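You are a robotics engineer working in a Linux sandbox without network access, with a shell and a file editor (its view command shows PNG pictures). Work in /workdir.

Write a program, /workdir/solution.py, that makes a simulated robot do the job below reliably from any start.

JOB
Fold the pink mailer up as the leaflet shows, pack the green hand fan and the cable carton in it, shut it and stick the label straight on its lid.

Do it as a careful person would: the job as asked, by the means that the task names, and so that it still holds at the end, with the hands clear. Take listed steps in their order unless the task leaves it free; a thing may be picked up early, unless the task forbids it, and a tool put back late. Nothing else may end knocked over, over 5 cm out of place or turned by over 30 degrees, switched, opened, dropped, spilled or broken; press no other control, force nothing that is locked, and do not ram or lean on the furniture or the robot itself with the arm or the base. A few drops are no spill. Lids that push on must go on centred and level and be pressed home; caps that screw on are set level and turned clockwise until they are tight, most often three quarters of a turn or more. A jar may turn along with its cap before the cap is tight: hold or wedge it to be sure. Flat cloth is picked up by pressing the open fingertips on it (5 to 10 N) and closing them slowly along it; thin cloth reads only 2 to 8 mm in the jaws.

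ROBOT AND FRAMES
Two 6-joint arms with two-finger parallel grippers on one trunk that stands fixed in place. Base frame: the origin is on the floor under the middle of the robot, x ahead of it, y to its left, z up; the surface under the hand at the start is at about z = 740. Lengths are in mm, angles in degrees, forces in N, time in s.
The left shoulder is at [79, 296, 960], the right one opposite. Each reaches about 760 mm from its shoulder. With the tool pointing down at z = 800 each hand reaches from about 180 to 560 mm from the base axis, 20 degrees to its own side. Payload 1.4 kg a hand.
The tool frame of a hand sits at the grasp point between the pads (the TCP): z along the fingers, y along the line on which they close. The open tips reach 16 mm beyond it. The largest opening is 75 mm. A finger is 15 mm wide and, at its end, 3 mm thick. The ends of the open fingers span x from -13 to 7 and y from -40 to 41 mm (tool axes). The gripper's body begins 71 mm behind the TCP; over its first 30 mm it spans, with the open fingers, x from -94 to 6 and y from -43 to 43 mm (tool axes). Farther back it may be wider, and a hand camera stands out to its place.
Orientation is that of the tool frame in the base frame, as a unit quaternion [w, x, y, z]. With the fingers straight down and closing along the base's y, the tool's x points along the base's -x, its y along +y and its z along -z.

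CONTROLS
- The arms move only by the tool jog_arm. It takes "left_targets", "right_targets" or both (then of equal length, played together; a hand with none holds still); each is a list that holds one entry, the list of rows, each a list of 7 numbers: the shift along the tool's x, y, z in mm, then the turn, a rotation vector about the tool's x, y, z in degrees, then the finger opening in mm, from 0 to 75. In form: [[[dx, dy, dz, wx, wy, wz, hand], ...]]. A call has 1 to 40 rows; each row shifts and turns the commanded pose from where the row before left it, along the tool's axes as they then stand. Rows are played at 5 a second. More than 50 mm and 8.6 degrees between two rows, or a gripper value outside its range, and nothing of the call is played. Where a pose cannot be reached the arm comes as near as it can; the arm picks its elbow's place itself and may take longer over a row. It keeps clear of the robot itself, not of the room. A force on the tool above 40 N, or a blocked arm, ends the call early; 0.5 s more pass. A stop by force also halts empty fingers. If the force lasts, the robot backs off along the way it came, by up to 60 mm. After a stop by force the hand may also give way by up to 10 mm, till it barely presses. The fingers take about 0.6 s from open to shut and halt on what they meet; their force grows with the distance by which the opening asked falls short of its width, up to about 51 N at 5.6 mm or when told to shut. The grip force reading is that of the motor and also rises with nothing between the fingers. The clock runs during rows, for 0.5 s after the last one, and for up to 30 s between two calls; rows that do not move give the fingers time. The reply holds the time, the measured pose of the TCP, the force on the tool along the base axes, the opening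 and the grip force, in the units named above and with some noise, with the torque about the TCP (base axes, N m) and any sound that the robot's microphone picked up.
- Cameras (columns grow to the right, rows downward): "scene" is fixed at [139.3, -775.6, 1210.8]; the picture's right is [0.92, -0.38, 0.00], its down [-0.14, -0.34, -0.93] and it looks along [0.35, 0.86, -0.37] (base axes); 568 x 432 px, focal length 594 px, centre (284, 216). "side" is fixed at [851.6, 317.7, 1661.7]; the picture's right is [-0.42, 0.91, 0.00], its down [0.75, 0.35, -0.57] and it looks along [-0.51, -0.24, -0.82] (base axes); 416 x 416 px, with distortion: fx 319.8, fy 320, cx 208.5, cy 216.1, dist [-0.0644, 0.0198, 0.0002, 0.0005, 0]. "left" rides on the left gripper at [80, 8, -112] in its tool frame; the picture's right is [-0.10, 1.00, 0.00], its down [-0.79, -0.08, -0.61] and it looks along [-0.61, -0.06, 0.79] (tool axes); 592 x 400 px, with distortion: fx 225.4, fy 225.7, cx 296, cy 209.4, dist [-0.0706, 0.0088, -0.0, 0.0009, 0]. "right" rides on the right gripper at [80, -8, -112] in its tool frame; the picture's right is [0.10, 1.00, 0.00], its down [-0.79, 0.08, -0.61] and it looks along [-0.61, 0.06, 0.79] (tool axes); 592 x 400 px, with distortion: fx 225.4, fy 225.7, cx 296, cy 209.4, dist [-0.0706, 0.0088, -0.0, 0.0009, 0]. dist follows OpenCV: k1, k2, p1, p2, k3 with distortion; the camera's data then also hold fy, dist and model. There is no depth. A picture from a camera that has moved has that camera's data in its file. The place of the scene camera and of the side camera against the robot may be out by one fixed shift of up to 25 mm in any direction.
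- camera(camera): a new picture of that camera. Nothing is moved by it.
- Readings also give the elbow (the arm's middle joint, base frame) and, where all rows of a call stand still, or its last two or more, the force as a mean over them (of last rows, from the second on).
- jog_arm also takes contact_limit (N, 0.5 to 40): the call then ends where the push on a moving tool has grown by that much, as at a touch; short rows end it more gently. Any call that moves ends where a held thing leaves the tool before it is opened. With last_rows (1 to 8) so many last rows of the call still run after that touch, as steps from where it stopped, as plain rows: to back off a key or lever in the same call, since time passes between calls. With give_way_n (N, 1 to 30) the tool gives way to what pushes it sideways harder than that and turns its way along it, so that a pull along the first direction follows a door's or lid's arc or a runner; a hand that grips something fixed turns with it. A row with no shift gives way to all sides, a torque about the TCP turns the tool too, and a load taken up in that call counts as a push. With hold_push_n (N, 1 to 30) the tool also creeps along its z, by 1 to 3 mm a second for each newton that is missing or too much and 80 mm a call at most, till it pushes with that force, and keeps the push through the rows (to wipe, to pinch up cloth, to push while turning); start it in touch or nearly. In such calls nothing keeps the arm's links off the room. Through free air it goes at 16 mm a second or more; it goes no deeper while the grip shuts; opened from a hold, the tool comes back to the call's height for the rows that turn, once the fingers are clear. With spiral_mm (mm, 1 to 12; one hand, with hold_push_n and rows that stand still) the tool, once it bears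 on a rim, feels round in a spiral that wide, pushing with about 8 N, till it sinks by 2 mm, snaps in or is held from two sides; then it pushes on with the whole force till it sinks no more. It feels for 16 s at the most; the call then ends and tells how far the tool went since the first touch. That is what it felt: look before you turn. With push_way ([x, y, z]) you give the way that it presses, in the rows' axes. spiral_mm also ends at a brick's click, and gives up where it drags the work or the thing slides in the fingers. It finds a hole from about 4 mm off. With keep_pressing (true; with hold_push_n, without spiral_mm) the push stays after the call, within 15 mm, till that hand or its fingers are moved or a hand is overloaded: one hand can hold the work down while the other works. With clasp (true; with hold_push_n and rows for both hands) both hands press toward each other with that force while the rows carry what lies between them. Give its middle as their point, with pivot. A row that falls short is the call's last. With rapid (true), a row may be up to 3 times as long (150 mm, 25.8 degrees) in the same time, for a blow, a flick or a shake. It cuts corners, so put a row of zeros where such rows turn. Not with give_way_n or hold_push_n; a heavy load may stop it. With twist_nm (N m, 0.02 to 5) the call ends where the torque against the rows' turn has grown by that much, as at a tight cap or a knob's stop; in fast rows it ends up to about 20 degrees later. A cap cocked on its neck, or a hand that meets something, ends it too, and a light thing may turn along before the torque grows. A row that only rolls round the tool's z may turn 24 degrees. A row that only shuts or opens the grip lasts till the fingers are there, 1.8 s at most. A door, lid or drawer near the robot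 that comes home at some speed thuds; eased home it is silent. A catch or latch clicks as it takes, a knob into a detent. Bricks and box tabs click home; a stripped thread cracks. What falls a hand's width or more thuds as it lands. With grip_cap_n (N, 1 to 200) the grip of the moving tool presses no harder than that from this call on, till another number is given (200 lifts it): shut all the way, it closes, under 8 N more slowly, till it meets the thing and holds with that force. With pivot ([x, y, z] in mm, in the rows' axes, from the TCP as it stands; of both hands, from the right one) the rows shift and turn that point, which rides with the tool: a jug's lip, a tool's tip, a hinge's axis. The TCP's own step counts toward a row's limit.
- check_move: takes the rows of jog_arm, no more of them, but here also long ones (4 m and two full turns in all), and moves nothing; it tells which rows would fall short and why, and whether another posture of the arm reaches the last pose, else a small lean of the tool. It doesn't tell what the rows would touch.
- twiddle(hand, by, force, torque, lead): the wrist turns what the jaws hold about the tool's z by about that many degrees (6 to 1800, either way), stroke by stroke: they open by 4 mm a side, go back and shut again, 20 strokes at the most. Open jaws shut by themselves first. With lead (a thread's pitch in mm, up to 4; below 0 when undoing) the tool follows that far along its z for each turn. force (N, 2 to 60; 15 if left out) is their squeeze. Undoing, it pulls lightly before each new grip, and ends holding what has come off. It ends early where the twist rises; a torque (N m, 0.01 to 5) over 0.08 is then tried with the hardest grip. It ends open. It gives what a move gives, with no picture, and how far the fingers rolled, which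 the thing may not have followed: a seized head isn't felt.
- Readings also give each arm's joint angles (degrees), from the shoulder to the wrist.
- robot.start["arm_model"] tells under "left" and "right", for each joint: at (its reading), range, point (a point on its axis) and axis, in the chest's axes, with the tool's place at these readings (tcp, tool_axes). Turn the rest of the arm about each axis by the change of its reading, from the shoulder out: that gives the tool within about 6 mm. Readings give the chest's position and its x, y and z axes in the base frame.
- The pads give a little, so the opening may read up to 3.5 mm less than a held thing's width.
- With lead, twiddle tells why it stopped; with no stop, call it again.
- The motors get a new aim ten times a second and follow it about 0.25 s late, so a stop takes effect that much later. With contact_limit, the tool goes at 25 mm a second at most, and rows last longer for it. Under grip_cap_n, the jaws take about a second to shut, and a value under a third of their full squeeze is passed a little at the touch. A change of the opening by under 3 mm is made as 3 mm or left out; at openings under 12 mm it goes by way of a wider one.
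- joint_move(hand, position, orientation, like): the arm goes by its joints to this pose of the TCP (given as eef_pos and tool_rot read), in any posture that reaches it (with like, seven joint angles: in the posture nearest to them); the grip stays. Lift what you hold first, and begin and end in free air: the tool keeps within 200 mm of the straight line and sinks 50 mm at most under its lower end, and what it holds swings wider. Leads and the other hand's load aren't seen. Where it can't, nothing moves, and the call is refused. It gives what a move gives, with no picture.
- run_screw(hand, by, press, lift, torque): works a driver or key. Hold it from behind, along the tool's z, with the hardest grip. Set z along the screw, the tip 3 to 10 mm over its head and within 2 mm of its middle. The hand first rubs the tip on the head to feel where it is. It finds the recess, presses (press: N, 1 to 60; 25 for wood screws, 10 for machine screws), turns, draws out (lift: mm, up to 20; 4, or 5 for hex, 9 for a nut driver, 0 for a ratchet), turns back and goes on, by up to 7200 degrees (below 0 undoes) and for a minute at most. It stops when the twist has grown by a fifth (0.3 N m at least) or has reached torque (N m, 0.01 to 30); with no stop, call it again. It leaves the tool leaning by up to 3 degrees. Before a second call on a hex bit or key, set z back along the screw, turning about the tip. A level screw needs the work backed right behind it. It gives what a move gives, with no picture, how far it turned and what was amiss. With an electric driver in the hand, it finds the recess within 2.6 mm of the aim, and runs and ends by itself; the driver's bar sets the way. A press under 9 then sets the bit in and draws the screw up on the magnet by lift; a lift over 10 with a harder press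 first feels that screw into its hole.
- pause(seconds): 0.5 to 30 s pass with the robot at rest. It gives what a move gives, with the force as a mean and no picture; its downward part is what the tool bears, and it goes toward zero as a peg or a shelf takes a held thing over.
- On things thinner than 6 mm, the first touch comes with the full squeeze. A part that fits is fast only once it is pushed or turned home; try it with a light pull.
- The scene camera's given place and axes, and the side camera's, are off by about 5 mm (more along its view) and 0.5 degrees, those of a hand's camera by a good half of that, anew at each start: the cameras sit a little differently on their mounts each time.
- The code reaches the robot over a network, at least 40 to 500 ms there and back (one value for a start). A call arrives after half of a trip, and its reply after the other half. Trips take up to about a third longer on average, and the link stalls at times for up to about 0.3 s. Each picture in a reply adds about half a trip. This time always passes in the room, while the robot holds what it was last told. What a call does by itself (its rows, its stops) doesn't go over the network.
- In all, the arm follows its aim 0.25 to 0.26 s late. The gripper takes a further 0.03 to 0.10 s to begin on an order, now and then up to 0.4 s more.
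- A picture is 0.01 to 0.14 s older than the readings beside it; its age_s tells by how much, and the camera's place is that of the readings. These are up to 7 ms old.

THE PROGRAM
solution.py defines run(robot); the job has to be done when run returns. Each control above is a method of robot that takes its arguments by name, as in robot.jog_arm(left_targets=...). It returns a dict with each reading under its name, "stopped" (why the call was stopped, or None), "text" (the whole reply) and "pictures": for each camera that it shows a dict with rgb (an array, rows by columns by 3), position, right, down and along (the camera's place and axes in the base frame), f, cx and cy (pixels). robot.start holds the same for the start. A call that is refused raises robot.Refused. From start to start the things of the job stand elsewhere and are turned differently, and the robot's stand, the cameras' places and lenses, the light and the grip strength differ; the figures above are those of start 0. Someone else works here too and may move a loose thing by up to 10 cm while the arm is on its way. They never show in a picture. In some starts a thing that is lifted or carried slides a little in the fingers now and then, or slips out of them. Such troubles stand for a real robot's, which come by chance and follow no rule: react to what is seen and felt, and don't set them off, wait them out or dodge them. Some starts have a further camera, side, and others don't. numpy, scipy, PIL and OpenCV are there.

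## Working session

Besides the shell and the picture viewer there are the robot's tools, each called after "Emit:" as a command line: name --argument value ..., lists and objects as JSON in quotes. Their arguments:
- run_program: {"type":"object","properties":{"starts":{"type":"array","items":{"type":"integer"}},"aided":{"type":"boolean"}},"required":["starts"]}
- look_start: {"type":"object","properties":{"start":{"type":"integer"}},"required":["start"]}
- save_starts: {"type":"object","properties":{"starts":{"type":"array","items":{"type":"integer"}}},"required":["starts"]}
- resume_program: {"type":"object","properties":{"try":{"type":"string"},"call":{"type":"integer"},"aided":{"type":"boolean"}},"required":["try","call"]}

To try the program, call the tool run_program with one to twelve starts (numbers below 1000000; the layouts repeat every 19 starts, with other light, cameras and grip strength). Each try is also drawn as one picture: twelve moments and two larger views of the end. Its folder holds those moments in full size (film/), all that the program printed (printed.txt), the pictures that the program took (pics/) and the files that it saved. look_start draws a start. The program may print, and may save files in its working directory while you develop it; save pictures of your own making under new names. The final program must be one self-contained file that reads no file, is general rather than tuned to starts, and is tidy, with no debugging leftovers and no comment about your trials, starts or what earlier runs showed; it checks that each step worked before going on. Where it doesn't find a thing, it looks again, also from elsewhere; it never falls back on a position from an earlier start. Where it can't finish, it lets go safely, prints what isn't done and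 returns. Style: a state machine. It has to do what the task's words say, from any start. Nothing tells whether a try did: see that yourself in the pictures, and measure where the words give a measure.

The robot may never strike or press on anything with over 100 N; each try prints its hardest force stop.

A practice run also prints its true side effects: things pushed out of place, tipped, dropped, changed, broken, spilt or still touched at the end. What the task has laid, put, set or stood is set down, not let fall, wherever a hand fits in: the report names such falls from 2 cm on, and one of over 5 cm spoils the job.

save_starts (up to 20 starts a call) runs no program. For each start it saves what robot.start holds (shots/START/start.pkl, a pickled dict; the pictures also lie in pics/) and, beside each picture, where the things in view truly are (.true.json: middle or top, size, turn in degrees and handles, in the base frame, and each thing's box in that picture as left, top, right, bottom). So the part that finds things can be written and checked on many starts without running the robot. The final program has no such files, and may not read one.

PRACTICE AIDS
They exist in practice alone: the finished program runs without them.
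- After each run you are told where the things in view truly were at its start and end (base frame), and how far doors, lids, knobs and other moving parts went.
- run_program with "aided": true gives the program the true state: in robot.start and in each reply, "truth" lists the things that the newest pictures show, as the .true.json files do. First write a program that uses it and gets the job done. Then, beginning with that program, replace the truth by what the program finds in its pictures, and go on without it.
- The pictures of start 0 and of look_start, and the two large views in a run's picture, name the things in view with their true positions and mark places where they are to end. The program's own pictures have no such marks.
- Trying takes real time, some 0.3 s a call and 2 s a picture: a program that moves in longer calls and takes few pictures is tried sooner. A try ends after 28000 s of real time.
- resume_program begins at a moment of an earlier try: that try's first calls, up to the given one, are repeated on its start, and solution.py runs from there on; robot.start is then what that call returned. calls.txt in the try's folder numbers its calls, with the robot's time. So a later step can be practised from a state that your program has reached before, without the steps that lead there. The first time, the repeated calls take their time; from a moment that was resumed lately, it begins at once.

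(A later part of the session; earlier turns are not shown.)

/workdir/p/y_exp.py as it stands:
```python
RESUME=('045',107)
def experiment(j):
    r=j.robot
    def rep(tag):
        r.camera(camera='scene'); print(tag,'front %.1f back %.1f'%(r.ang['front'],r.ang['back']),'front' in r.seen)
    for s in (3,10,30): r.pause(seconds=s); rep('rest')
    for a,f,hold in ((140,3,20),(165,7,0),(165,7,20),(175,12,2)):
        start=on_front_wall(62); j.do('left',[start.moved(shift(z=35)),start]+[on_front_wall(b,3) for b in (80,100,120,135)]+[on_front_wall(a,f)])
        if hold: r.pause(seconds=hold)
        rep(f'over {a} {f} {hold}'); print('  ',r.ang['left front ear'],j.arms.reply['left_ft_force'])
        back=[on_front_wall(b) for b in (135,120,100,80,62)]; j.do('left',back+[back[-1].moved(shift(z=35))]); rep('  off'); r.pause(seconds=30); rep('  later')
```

```bash
cd /workdir; ls p t runs | head -120; wc -l p/*.py t/*.py; cat b.sh
```

```text
p:
a_geo.py
b_mailer.py
c_track.py
d_plan.py
e_arms.py
f_ways.py
j_job.py
x_dev.py
y_exp.py

runs:
002_start0
003_start0
004_start1
004_start2
005_start2
006_start2
007_start2
008_start2
009_start2
010_start2
011_start2
012_start2
013_start2
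014_start2
015_start2
016_start2
017_start21
017_start40
018_start2
019_start2
020_start2
021_start2
022_start2
023_start2
024_start2
025_start2
026_start2
027_start2
028_start2
029_start2
030_start2
031_start2
032_start2
033_start2
034_start2
035_start2
036_start2
037_start2
038_start2
039_start2
040_start2
041_start2
042_start2
043_start2
044_start2
045_start2
046_start2
047_start2

t:
crop.py
dry.py
lg.py
o1.py
o2.py
o3.py
o4.py
o5.py
tool.py
  215 p/a_geo.py
   71 p/b_mailer.py
  232 p/c_track.py
  125 p/d_plan.py
   85 p/e_arms.py
  122 p/f_ways.py
  211 p/j_job.py
   90 p/x_dev.py
   11 p/y_exp.py
    5 t/crop.py
   55 t/dry.py
   23 t/lg.py
   17 t/o1.py
    8 t/o2.py
   10 t/o3.py
   11 t/o4.py
    5 t/o5.py
  156 t/tool.py
 1452 total
# usage: sh b.sh [nodry] < experiment.py   (defines RESUME and experiment(j))
cd /workdir; cat > p/y_exp.py; cat p/[a-y]_*.py > solution.py; [ "$1" = nodry ] || python3 t/dry.py 2>&1 | tail -14
```

```bash
cd /workdir; cat p/a_geo.py p/b_mailer.py
```

```text
"""Fold a roll-end mailer, pack a fan and a carton in it, shut it and label it.

Lengths are in mm, angles in degrees, forces in N. Poses are 4 x 4 matrices. The mailer's frame
lies under the middle of its base, with X toward the lid, Y to the left and Z up.
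"""
from typing import NamedTuple

import cv2
import numpy as np
from scipy.ndimage import map_coordinates
from scipy.sparse.csgraph import dijkstra
from scipy.spatial.transform import Rotation

HANDS = ('left', 'right')
SIDE = {'left': 1, 'right': -1}
OTHER = {'left': 'right', 'right': 'left'}
TABLE = 740.
EYE = np.eye(4)


class Trouble(Exception):
    """A step did not go as it should."""


# ---------------------------------------------------------------- geometry

def sind(a):
    return np.sin(np.radians(a))


def cosd(a):
    return np.cos(np.radians(a))


def norm(v):
    return np.linalg.norm(v, axis=-1)


def unit(v):
    v = np.asarray(v, float)
    return v / (norm(v)[..., None] + 1e-12)


def wrap(a, period=360):
    return (a + period / 2) % period - period / 2


def rot(axis, deg):
    """Turn about 'x', 'y' or 'z'; an array of angles gives a stack of matrices."""
    k = 'xyz'.index(axis)
    i, j = (k + 1) % 3, (k + 2) % 3
    R = np.zeros(np.shape(deg) + (3, 3))
    R[..., k, k] = 1
    R[..., i, i] = R[..., j, j] = cosd(deg)
    R[..., j, i] = sind(deg)
    R[..., i, j] = -R[..., j, i]
    return R


def from_rotvec(v):
    return cv2.Rodrigues(np.radians(np.asarray(v, float)))[0]


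def to_rotvec(R):
    return np.degrees(Rotation.from_matrix(R).as_rotvec())


def pose(R=np.eye(3), p=(0, 0, 0)):
    T = np.eye(4)
    T[:3, :3], T[:3, 3] = R, p
    return T


def shift(x=0., y=0., z=0.):
    return pose(p=(x, y, z))


def on_table(x, y, yaw, z=0.):
    return pose(rot('z', yaw), (x, y, TABLE + z))


def yaw_of(T):
    return np.degrees(np.arctan2(T[1, 0], T[0, 0]))


def inv(T):
    return pose(T[:3, :3].T, -T[:3, :3].T @ T[:3, 3])


def apply(T, points):
    return np.asarray(points, float) @ T[:3, :3].T + T[:3, 3]


def blend(A, B, t):
    R = A[:3, :3] @ from_rotvec(t * to_rotvec(A[:3, :3].T @ B[:3, :3]))
    return pose(R, A[:3, 3] + t * (B[:3, 3] - A[:3, 3]))


def inside(outline, points):
    """Which 2D points lie in the polygon."""
    a, b = outline[None], np.roll(outline, -1, 0)[None]
    x, y = points[:, :1], points[:, 1:2]
    slope = (b[..., 0] - a[..., 0]) / (b[..., 1] - a[..., 1] + 1e-9)
    crossed = ((a[..., 1] > y) != (b[..., 1] > y)) & (x < a[..., 0] + (y - a[..., 1]) * slope)
    return crossed.sum(1) % 2 == 1


# ---------------------------------------------------------------- the arms' kinematics

JOINT_RANGE = np.array([[-148, 173], [-88, 118], [22, 175], [-88, 88], [2, 178], [-118, 118]], float)
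JOINT_STIFFNESS = np.array([80, 80, 80, 10, 10, 10.])  # N m per radian
LINKS = np.array([[0, 0, 0], [20.1, 0, 0], [0, 0, 264], [-60, 0, 244.9], [0, 0, 74.4], [0, 0, 0]])
WRIST_TO_TCP = np.array([44.1, 0, 165.8])
TIP = np.array([0, 0, 16.])
DOWN = np.diag([-1., 1, -1])


def shoulder(hand):
    return np.array([60, 300 * SIDE[hand], 960.])


def chain(hand, q):
    """Origin, axis and orientation of each of the six joints; q may be a stack of postures."""
    s = -SIDE[hand]
    R, p, joints = np.eye(3), shoulder(hand), []
    for j, (axis, sign, zero) in enumerate(zip('zyyyxz', (s, 1, 1, 1, s, s), (0, 0, 0, 0, 90, 0))):
        p = p + R @ LINKS[j]
        R = R @ rot(axis, sign * (q[..., j] - zero))
        joints.append((p, sign * R[..., 'xyz'.index(axis)], R))
    return joints


def fk(hand, q):
    p, _, R = chain(hand, q)[-1]
    return pose(R, p + R @ WRIST_TO_TCP)


def ik(hand, T):
    """Joint angles for a tool pose; one that is too far away gives an elbow angle out of range."""
    s = -SIDE[hand]
    wrist = T[:3, 3] - T[:3, :3] @ WRIST_TO_TCP - shoulder(hand)
    azimuth = np.degrees(np.arctan2(wrist[1], wrist[0]))
    M = rot('z', -azimuth) @ T[:3, :3]
    pitch = np.arctan2(M[0, 2], M[2, 2]) % (2 * np.pi)
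    yaw = np.degrees(np.arcsin(np.clip(-M[1, 2], -1, 1)))
    roll = np.degrees(np.arctan2(M[1, 0], M[1, 1]))
    r = np.hypot(*wrist[:2]) - LINKS[1, 0] - LINKS[4, 2] * np.sin(pitch)
    z = wrist[2] - LINKS[4, 2] * np.cos(pitch)
    upper, fore = norm(LINKS[2]), norm(LINKS[3])
    c = (r * r + z * z - upper ** 2 - fore ** 2) / (2 * upper * fore)
    bend = np.arccos(np.clip(c, -1, 1))
    q1 = np.degrees(np.arctan2(r, z) - np.arctan2(fore * np.sin(bend), upper + fore * np.cos(bend)))
    q2 = np.degrees(bend + np.arctan2(-LINKS[3, 0], LINKS[3, 2])) - 500 * max(c - 1, 0)
    return np.array([s * azimuth, q1, q2, np.degrees(pitch) - q1 - q2, 90 + s * yaw, s * roll])


def joint_margin(q):
    return np.minimum(q - JOINT_RANGE[:, 0], JOINT_RANGE[:, 1] - q).min(-1)


def read_pose(reply, hand):
    R = Rotation.from_quat(np.roll(reply[hand + '_tool_rot'], -1)).as_matrix()
    return pose(R, reply[hand + '_eef_pos'])


def gravity_torque(hand, q):
    """Torque of the arm's own weight about each joint, in N m."""
    joints = chain(hand, q)
    masses = np.array([0, 1.2, 1., .45, .35, .9])
    offsets = [[0, 0, 0], [0, 0, 130], [-50, 0, 120], [0, 0, 55], [0, 0, 5], [5, 0, 70]]
    centres = np.array([p + R @ o for (p, _, R), o in zip(joints, offsets)])
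    torque = np.zeros(6)
    for j in range(1, 5):
        origin, axis, _ = joints[j]
        arm = masses[j:] @ (centres[j:] - origin)
        torque[j] = 9.81e-3 * (arm[0] * axis[1] - arm[1] * axis[0])
    return torque


def lean(tail, deg, camera):
    """Tool that leans by deg with its tail toward one azimuth; upright, its camera is toward the other."""
    return rot('z', tail) @ rot('y', deg) @ rot('z', camera - 180 - tail) @ DOWN


class Way(NamedTuple):
    """A tool pose and finger opening, perhaps with a force to exert at a point."""
    pose: np.ndarray
    grip: float = 0.
    point: np.ndarray = np.zeros(3)
    force: np.ndarray = np.zeros(3)

    def moved(self, T):
        return Way(T @ self.pose, self.grip, apply(T, self.point), T[:3, :3] @ self.force)

    def backed(self, mm):
        return Way(self.pose @ shift(z=-mm), self.grip)

    def gripping(self, grip):
        return self._replace(grip=grip)

    def mirrored(self):
        M = np.diag([1., -1, 1, 1])
        return Way(M @ self.pose @ M, self.grip, self.point * [1, -1, 1], self.force * [1, -1, 1])


def way(point, R, grip=0., at=TIP, force=(0, 0, 0)):
    """The way that puts the tool's own point `at` on the given point."""
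    point = np.array(point, float)
    return Way(pose(R, point - R @ np.array(at, float)), grip, point, np.array(force, float))


def pad(grip, finger):
    """End of the pad of the finger on the tool's +y (1) or -y (-1) side."""
    return np.array([0, finger * grip / 2, TIP[2]])


# ---------------------------------------------------------------- the mailer

CARD = 3.


class Panel(NamedTuple):
    """A flat part of the blank; a positive angle folds it up about its hinge."""
    parent: str
    hinge: np.ndarray
    axis: np.ndarray
    outline: np.ndarray
    folds: tuple


def make_panels():
    panels = {}

    def add(name, parent, hinge, axis, outline, folds):
        panels[name] = Panel(parent, np.array([*hinge, CARD / 2]), np.array([*axis, 0.]),
                             np.array(outline, float), folds)

    def both(half):
        return half + [(x, -y) for x, y in half[::-1]]

    add('base', '', (0, 0), (0, 1), both([(-61.5, 113.3), (61.5, 113.3)]), (0, 1, 2, 3))
    add('front', 'base', (-61.5, 0), (0, 1),
        both([(-126, 4), (-130, 9), (-136.5, 10.7), (-136.5, 110), (-61.5, 110)]), (3, 4, 5))
    add('back', 'base', (61.5, 0), (0, -1), both([(61.5, 110), (136.5, 110)]), (0, 1, 2, 3))
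    add('lid', 'back', (136.5, 0), (0, -1), both([(136.5, 102), (256.5, 102)]), (0, 1, 2, 3))
    add('tuck', 'lid', (256.5, 0), (0, -1),
        both([(256.5, 97.6), (305, 97.6), (314, 95.8), (320, 91.5), (324, 85.5), (325.8, 77)]), (11,))
    ear = [(64.3, 110), (64.3, 164), (67, 167), (118.5, 167), (132, 143), (134.5, 110)]
    wing = [(139, 102), (139.5, 112), (143, 122), (154.6, 139.3), (174.3, 156.7), (191, 168),
            (228.5, 168), (250, 102)]
    outer = [(-63.2, 113.3), (-63.2, 188.3), (63.2, 188.3), (63.2, 113.3)]
    top = [(-59.3, 188.3), (-59.3, 195.3), (59.3, 195.3), (59.3, 188.3)]
    inner = [(-59.2, 195.3), (-56.4, 267), (-44, 267), (-42, 270), (-22, 270), (-20, 267),
             (20, 267), (22, 270), (42, 270), (44, 267), (56.4, 267), (59.2, 195.3)]
    for hand, s in SIDE.items():
        for name, parent, outline, folds in (
                ('front ear', 'front', [(-x, y) for x, y in ear], (5,)),
                ('back ear', 'back', ear, (5,)),
                ('wing', 'lid', wing, (7,)),
                ('outer', 'base', outer, (1, 3)),
                ('top', f'{hand} outer', top, (1, 3)),
                ('inner', f'{hand} top', inner, (11,))):
            add(f'{hand} {name}', parent, (0, s * outline[0][1]), (s, 0),
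                [(x, s * y) for x, y in outline], folds)
    return panels


PANELS = make_panels()
HINGES = list(PANELS)[1:]
FLAT = dict.fromkeys(HINGES, 0.)


def panel_poses(base, angles):
    """Pose of every panel's flat coordinates."""
    poses = {'base': base}
    for name in HINGES:
        panel = PANELS[name]
        R = from_rotvec(panel.axis * angles[name])
        poses[name] = poses[panel.parent] @ pose(R, panel.hinge - R @ panel.hinge)
    return poses


def lineage(name):
    """The hinges between a panel and the base."""
    return [] if name == 'base' else [name] + lineage(PANELS[name].parent)
```

```bash
cd /workdir; cat p/f_ways.py p/j_job.py
```

```text
# ---------------------------------------------------------------- ways of the left hand in the mailer's frame

FINGER_CORNERS = np.array([(x, y, z) for z in np.arange(16, -20, -3.)
                           for x in (7, np.interp(z, [-20, 16], [-38, -8]))
                           for y in (0, np.interp(z, [-20, 16], [7.3, 3]))])


def along(x, table):
    """Interpolate the other columns of a table by its first."""
    table = np.array(table, float)
    return [np.interp(x, table[:, 0], column) for column in table.T[1:]]


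def against(panel, angles, spot, R, grip=0., finger=-1, force=0.):
    """A finger that touches the outer face of a panel, its tip near a spot of the flat outline."""
    T = panel_poses(EYE, angles)[panel]
    point, inward = apply(T, [*spot, 0]), T[:3, 2]
    fingers = [finger] if grip else [1, -1]
    corners = np.vstack([(FINGER_CORNERS + [0, grip / 2, 0]) * [1, s, 1] for s in fingers])
    flat = apply(inv(T) @ way(point, R, grip, pad(grip, finger)).pose, corners)
    touching = inside(PANELS[panel].outline, flat[:, :2]) | (corners[:, 2] == TIP[2])
    return way(point - inward * flat[touching, 2].max(), R, grip, pad(grip, finger), inward * force)


def pinching(panel, angles, spot, tail, grip=0.):
    """Fingers about a panel, with the tool's tail toward an azimuth in the panel's plane."""
    z, y = -np.array([cosd(tail), sind(tail), 0]), np.array([0, 0, -1.])
    return Way(panel_poses(EYE, angles)[panel] @ pose(np.c_[np.cross(y, z), y, z], (*spot, CARD / 2)), grip)


class Edge(NamedTuple):
    """A cut edge by which a pad can lift a flat panel about a hinge."""
    hinge: str
    spot: tuple
    tool: np.ndarray
    finger: int
    weight: float
    push: float

    def way(self, angle, push=0., away=0., depth=0.):
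        """The pad at the edge, so far above its end, pushing toward the hinge and bearing the fold."""
        panel = PANELS[self.hinge]
        outward = np.cross([0, 0, 1], panel.axis)
        R = from_rotvec(panel.axis * angle)
        point = panel.hinge + R @ ([*self.spot, -1] - panel.hinge) + away * outward
        lift = np.interp(angle, [0, 1, 6], [-3, 0, self.weight]) if push else -3 * (angle == 0)
        return way(point, self.tool, 50, pad(50, self.finger) - [0, 0, depth], R @ ([0, 0, lift] - push * outward))


WING_EDGE = Edge('left wing', (208, 168), lean(90, 12, 180), 1, 1.6, 11)
FLAP_EDGE = Edge('left outer', (0, 267), lean(90, 12, 180), 1, 1., 8)
HOLD_LID = way((195, 85, CARD), lean(165, 15, 180), force=(0, -4, -20))
HOLD_FRONT = way((-85, 40, CARD), lean(180, 4, 90), force=(.5, 0, -14))
HOLD_BASE = way((-15, 30, CARD), lean(150, 12, 110), force=(0, 0, -20))
HOLD_FLAP = way((0, 177, CARD), lean(100, 28, 175), force=(0, 0, -20))


def at_edge(spot, camera, push=0.):
    """Shut fingertips on the table that press sideways against the blank's left edge."""
    R = lean(90, 3, camera)
    corners = np.array([(x, y, TIP[2]) for x in (-8, 7) for y in (-3, 3)])
    return way((*spot, -1), R, 0, corners[(corners @ R[1]).argmin()], (0, -push, 0))


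def under_lid(angle, out=0.):
    """Shut fingers under the lid's left corner; they slide toward the back wall as it goes over."""
    R = lean(*along(angle, [(15, 102, 62, 180), (40, 104, 62, 180), (70, 92, 58, 180), (100, 88, 48, 180),
                            (135, 70, 18, 110)]))
    spot = along(angle, [(20, 247, 86), (45, 236, 86), (60, 236, 86), (115, 195, 65), (135, 150, 50)])
    return against('lid', {**FLAT, 'back': angle}, spot, R).moved(shift(y=out))


def on_back_wall(angle, force):
    w = against('back', {**FLAT, 'back': angle}, (126, 45), lean(60, 12, 105))
    return w._replace(force=rot('y', 18) @ [0, 0, -force])


def wing_pinch(front=0., back=0., grip=0.):
    """The wing swivels in a light grip while the lid swings up, with the front wall flat on the table."""
    tail = np.interp(.7 * front + back, [0, 40, 60, 80], [97, 95, 85, 70])
    tipped = inv(panel_poses(EYE, {**FLAT, 'front': front})['front'])
    return pinching('left wing', {**FLAT, 'back': back, 'left wing': 45}, (205, 153), tail, grip).moved(tipped)


def on_front_wall(angle, force=0.):
    """The outer pad reaches a little past the front wall's top edge."""
    tilt, grip, Y = along(angle, [(30, 10, 50, -50), (100, 18, 30, -50)])
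    slope = max(angle, 90 - tilt)
    edge = apply(panel_poses(EYE, {**FLAT, 'front': angle})['front'], (-136.5, Y, 0))
    push = np.clip(angle + 10, 55, 160)
    return way(edge + [11 * cosd(slope), 0, -11 * sind(slope)], lean(180, tilt, 90), grip, pad(grip, -1),
               (force * sind(push), 0, force * cosd(push)))


def on_ear(wall, wall_angle, angle):
    if wall == 'back':
        R = lean(*along(angle, [(0, 118, 60, 180), (50, 120, 58, 180), (100, 159, 40, 136), (155, 177, 44, 110)]))
    else:
        R = lean(90, np.interp(angle, [0, 150], [16, 2]), 85)
    ear = f'left {wall} ear'
    return against(ear, {**FLAT, wall: wall_angle, ear: angle}, (106 if wall == 'back' else -106, 153), R)


def flap_angles(angle):
    """The side flap stands up to 90 degrees and then rolls over, by up to 180 more."""
    roll = max(angle - 90, 0)
    top = min(roll, 45 + roll / 4)
    return {'left outer': min(angle, 90), 'left top': top, 'left inner': roll - top}


def on_flap(angle):
    """The inner finger drives the side flap; the outer one comes to bear on the outer wall."""
    angles = {**FLAT, **flap_angles(angle)}
    R = rot('y', np.interp(angle, [30, 120], [-10, -24])) @ lean(90, np.interp(angle, [30, 90, 180, 215], [28, 15, 15, 0]), 180)
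    spot = (-10, 250)
    grip = 75.
    if angle > 185:
        tip = against('left inner', angles, spot, R, grip).point
        grip = np.clip((116 - tip[1]) / R[1, 1], 0, 75)
    return against('left inner', angles, spot, R, grip)


# ---------------------------------------------------------------- the job

def sided(hand, w):
    return w if hand == 'left' else w.mirrored()


class Job:
    def __init__(self, robot):
        self.robot = robot
        self.tracker = Tracker(robot.start)
        self.arms = Arms(robot, self.tracker)
        self.holding = dict.fromkeys(HANDS)
        self.others = []

    @property
    def box(self):
        return self.tracker.box()

    def angle(self, hinge):
        return self.tracker.angles()[hinge]

    def obstacles(self):
        return FURNITURE + self.others + mailer_blocks(self.box, self.tracker.angles())

    def placed(self, hand, w):
        """A way of the left hand in the mailer's frame, as it is for this hand in the room."""
        return sided(hand, w).moved(self.box)

    def goto(self, hand, w):
        self.arms.travel(hand, self.placed(hand, w), self.obstacles())

    def do(self, hand, ways, step=12., **options):
        self.arms.follow({hand: [self.placed(hand, w) for w in ways]}, step, **options)

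    def hold(self, hand, w):
        """Press the mailer down with shut fingers."""
        if self.holding[hand] is w:
            return
        self.let_go(hand)
        self.goto(hand, Way(shift(z=25) @ w.pose))
        self.do(hand, [Way(shift(z=-1) @ w.pose), w], 10)
        self.holding[hand] = w
        self.show(hand, 'hold', '')  # dev

    def let_go(self, hand):
        if self.holding[hand] is not None:
            here = Way(self.arms.where(hand))
            self.arms.follow({hand: [here, here.moved(shift(z=30))]})
            self.holding[hand] = None

    def calibrate(self):
        tracker, start = self.tracker, self.robot.start
        for hand in HANDS:
            pic, reading = start['pictures'][hand], read_pose(start, hand)
            found = find_blank(pic, tracker.camera(hand, reading))
            if hand == 'left':
                for i, spread in enumerate((30, 30, 5)):
                    tracker.loosen(tracker.BOX.start + i, spread, found[i])
            tracker.update(hand, reading, 75, pic, (16, 12, 8, 5, 3, 3), found)
        self.bias = tracker.x[42:45] - np.array(self.robot.tbox)[[0, 1, 3]]; self.bias[2] = 0  # dev
        for w in (way((0, 150, 110), lean(90, 40, 180), 75), way((40, 170, 90), lean(0, 5, 100), 75),
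                  way((-30, 110, 90), lean(90, 10, 140), 75)):
            for hand in HANDS:
                self.goto(hand, w)
                self.look(hand)

    def ease(self, hand, ways):
        """The least room, in degrees to a joint's end or in mm to the surroundings, along ways in the room."""
        Q = np.array([ik(hand, w.pose) for w in ways])
        gaps = clearances(*arm_balls(hand, Q, max(w.grip for w in ways)), FURNITURE[1:] + self.others)
        return min(joint_margin(Q).min(), gaps.min())

    def drag(self, goal, spots):
        """Slide the mailer toward a pose, clamped between two fingertips."""
        path = [blend(self.box, goal, t) for t in np.linspace(0, 1, 7)]

        def best(hand, spot):
            options = [sided(hand, at_edge(spot, camera, 3.5)) for camera in (180, 205, 230, 255)]
            return max(((self.ease(hand, [w.moved(T) for T in path]), w) for w in options), key=lambda o: o[0])

        plans = [{h: best(h, spot) for h in HANDS} for spot in spots]
        plan = max(plans, key=lambda p: min(20, *(ease for ease, _ in p.values())))
        print('ease', [[round(e) for e, _ in p.values()] for p in plans])  # dev
        fingers = {h: w for h, (_, w) in plan.items()}

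        def off(hand, out, up):
            return Way(self.box @ shift(0, out * SIDE[hand], up) @ fingers[hand].pose)

        for hand in HANDS:
            self.let_go(hand)
            self.arms.travel(hand, off(hand, 10, 30), self.obstacles())
            self.look(hand)
        path = [blend(self.box, goal, t) for t in np.linspace(0, 1, 7)]
        ways = {h: [off(h, 9, 8), off(h, 8, -3), w.moved(path[0])] for h, w in fingers.items()}
        self.arms.follow(ways, 8)
        self.arms.follow({h: [w.moved(T) for T in path] for h, w in fingers.items()}, 12)
        lead = dict.fromkeys(HANDS, np.zeros(3))
        for _ in range(4):
            lags = [(goal @ w.pose - self.arms.where(h))[:2, 3] for h, w in fingers.items()]
            print('lag', lags, self.folds(''))  # dev
            lags = [np.array([lag[0], np.mean(lags, 0)[1], 0]) for lag in lags]
            if max(map(norm, lags)) < 4:
                break
            lead = {h: lead[h] + lag for h, lag in zip(HANDS, lags)}
            self.arms.follow({h: [w.moved(shift(*lead[h]) @ goal)] for h, w in fingers.items()}, 6)
        here = {h: Way(self.arms.where(h)) for h in HANDS}
        self.arms.follow({h: [w.moved(shift(0, 8 * SIDE[h], up)) for up in (0, 35)] for h, w in here.items()})
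        for hand in HANDS:
            self.look(hand)
        self.show('left', 'drag', '')  # dev

    def lift_edge(self, hand, edge, top):
        """Press a pad against a cut edge and carry the panel up by it, till the fold has taken a set."""
        hinge = edge.hinge.replace('left', hand)
        for _ in range(4):
            rest = max(self.angle(hinge), 0)
            rest *= rest > 2
            depth = min(edge.way(rest).point[2] + 1, 9)
            self.goto(hand, Way(shift(z=28) @ edge.way(rest, 0, 10, depth).pose, 50))
            self.look(hand)
            ways = [Way(shift(z=12) @ edge.way(rest, 0, 8, depth).pose, 50), edge.way(rest, 0, 5, depth)]
            push = edge.push * (1 - depth / 20)
            self.do(hand, ways, 8)
            self.do(hand, [edge.way(rest, push, 0, depth)], 8)
            self.show(hand, 'edge', '')  # dev
            self.do(hand, [edge.way(a, push * np.interp(a, [25, 70], [1, .45]), 0, depth)
                           for a in np.arange(rest + 2, top + 1, 2.5)], 8)
            self.show(hand, 'lifted')  # dev
            back = [edge.way(.5 * top, .4 * push, 0, depth), Way(edge.way(.35 * top, 0, 14, depth).pose, 50)]
            self.do(hand, back + [back[-1].moved(shift(z=25))])
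            self.look(hand, hinge)
            self.show(hand, 'off')  # dev
            if self.angle(hinge) > .4 * (top - 12):
                return
        raise Trouble(f'the {hinge} would not come up')

    def raise_wall(self, wall, top):
        """Take the wing between the pads and swing the lid up about the front wall's fold or the back wall's."""
        pinch = wing_pinch()
        low = lambda Y, z: way((205, Y, z), pinch.pose[:3, :3], 40, pad(40, 1))
        self.goto('left', low(186, 25))
        self.look('left')
        self.do('left', [low(180, 3), low(140, 3), low(128, 20)], 10)
        self.do('left', [Way(pinch.pose @ shift(y=1.5 - grip / 2), grip) for grip in (30, 20, 10)] + [pinch] * 8, grip_cap_n=9)
        self.show('left', 'pinch')  # dev
        self.do('left', [wing_pinch(**{wall: a}) for a in np.linspace(0, top / 2, 4)])
        self.show('left', 'raised')  # dev
        self.do('left', [wing_pinch(**{wall: a}) for a in np.linspace(top / 2, top, 4)])
        self.show('left', 'raised')  # dev
        back = [wing_pinch(**{wall: a}) for a in np.linspace(top, .4 * top, 5)]
        self.do('left', back)
        wide = Way(back[-1].pose @ shift(y=15), 40)
        self.do('left', [back[-1].gripping(40), wide, wide, wide.backed(45)], grip_cap_n=200)
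        self.show('left', 'open')  # dev
        if wall == 'front':
            self.arms.follow({'left': [Way(shift(y=45) @ self.arms.where('left'), 40)]})
            self.let_go('right')
        self.look('left', wall, 'lid')
        self.show('left', 'off')  # dev

    def crease_back_wall(self):
        rest = self.angle('back') + .6 * self.angle('lid')
        self.goto('left', under_lid(rest - 11, 105))
        self.look('left')
        self.do('left', [under_lid(a) for a in np.linspace(rest - 11, 135, 11)] + [on_back_wall(135, 3)], 15)
        self.show('left', 'over')  # dev
        self.do('left', [on_back_wall(148, 16)])
        self.robot.pause(seconds=6)
        self.robot.camera(camera='scene'); self.show('left', 'pressed')  # dev
        back = [under_lid(a) for a in np.linspace(135, 68, 7)]
        self.do('left', [on_back_wall(135, 3)] + back + [under_lid(68, 105)], 15)
        self.look('left', 'back', 'lid')
        self.show('left', 'off')  # dev

    def crease_front_wall(self):
        rest = self.angle('front')
        start = on_front_wall(rest).moved(shift(x=-10))
        self.goto('left', start.moved(shift(z=20)))
        self.look('left')
        self.do('left', [start] + [on_front_wall(a, np.interp(a, [30, 60], [4.5, 3])) for a in np.linspace(rest, 135, 14)])
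        self.show('left', 'over')  # dev
        self.do('left', [on_front_wall(150, 15)])
        self.robot.pause(seconds=6)
        self.robot.camera(camera='scene'); self.show('left', 'pressed')  # dev
        back = [on_front_wall(a) for a in (140, 120, 100, 80, 66)]
        self.do('left', back + [back[-1].moved(shift(z=35))])
        self.look('left', 'front')
        self.show('left', 'off')  # dev

    def fold_ear(self, hand, wall):
        wall_angle, rest = self.angle(wall), self.angle(f'{hand} {wall} ear')
        start = on_ear(wall, wall_angle, rest - 18)
        self.goto(hand, start.backed(70))
        self.look(hand)
        self.do(hand, [on_ear(wall, wall_angle, a) for a in np.linspace(rest - 18, 165, 13)])
        self.show(hand, 'ear')  # dev
        back = [on_ear(wall, wall_angle, a) for a in (145, 125, 105, 85, 62)]
        self.do(hand, back + [back[-1].backed(70)])
        self.look(hand, f'{hand} {wall} ear', wall)
        self.show(hand, 'off')  # dev

    def roll_side(self, hand):
        rest = self.angle(f'{hand} outer') + self.angle(f'{hand} top') / 2 + self.angle(f'{hand} inner') / 2
        self.goto(hand, on_flap(rest).moved(shift(0, 25, 5)))
        self.look(hand)
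        for stop in (90, 180, 215, 250, 270):
            self.do(hand, [on_flap(a) for a in np.linspace(rest, stop, int((stop - rest) / 9) + 2)], 10)
            self.robot.camera(camera=hand); self.show(hand, f'flap {stop}')  # dev
            rest = stop
```

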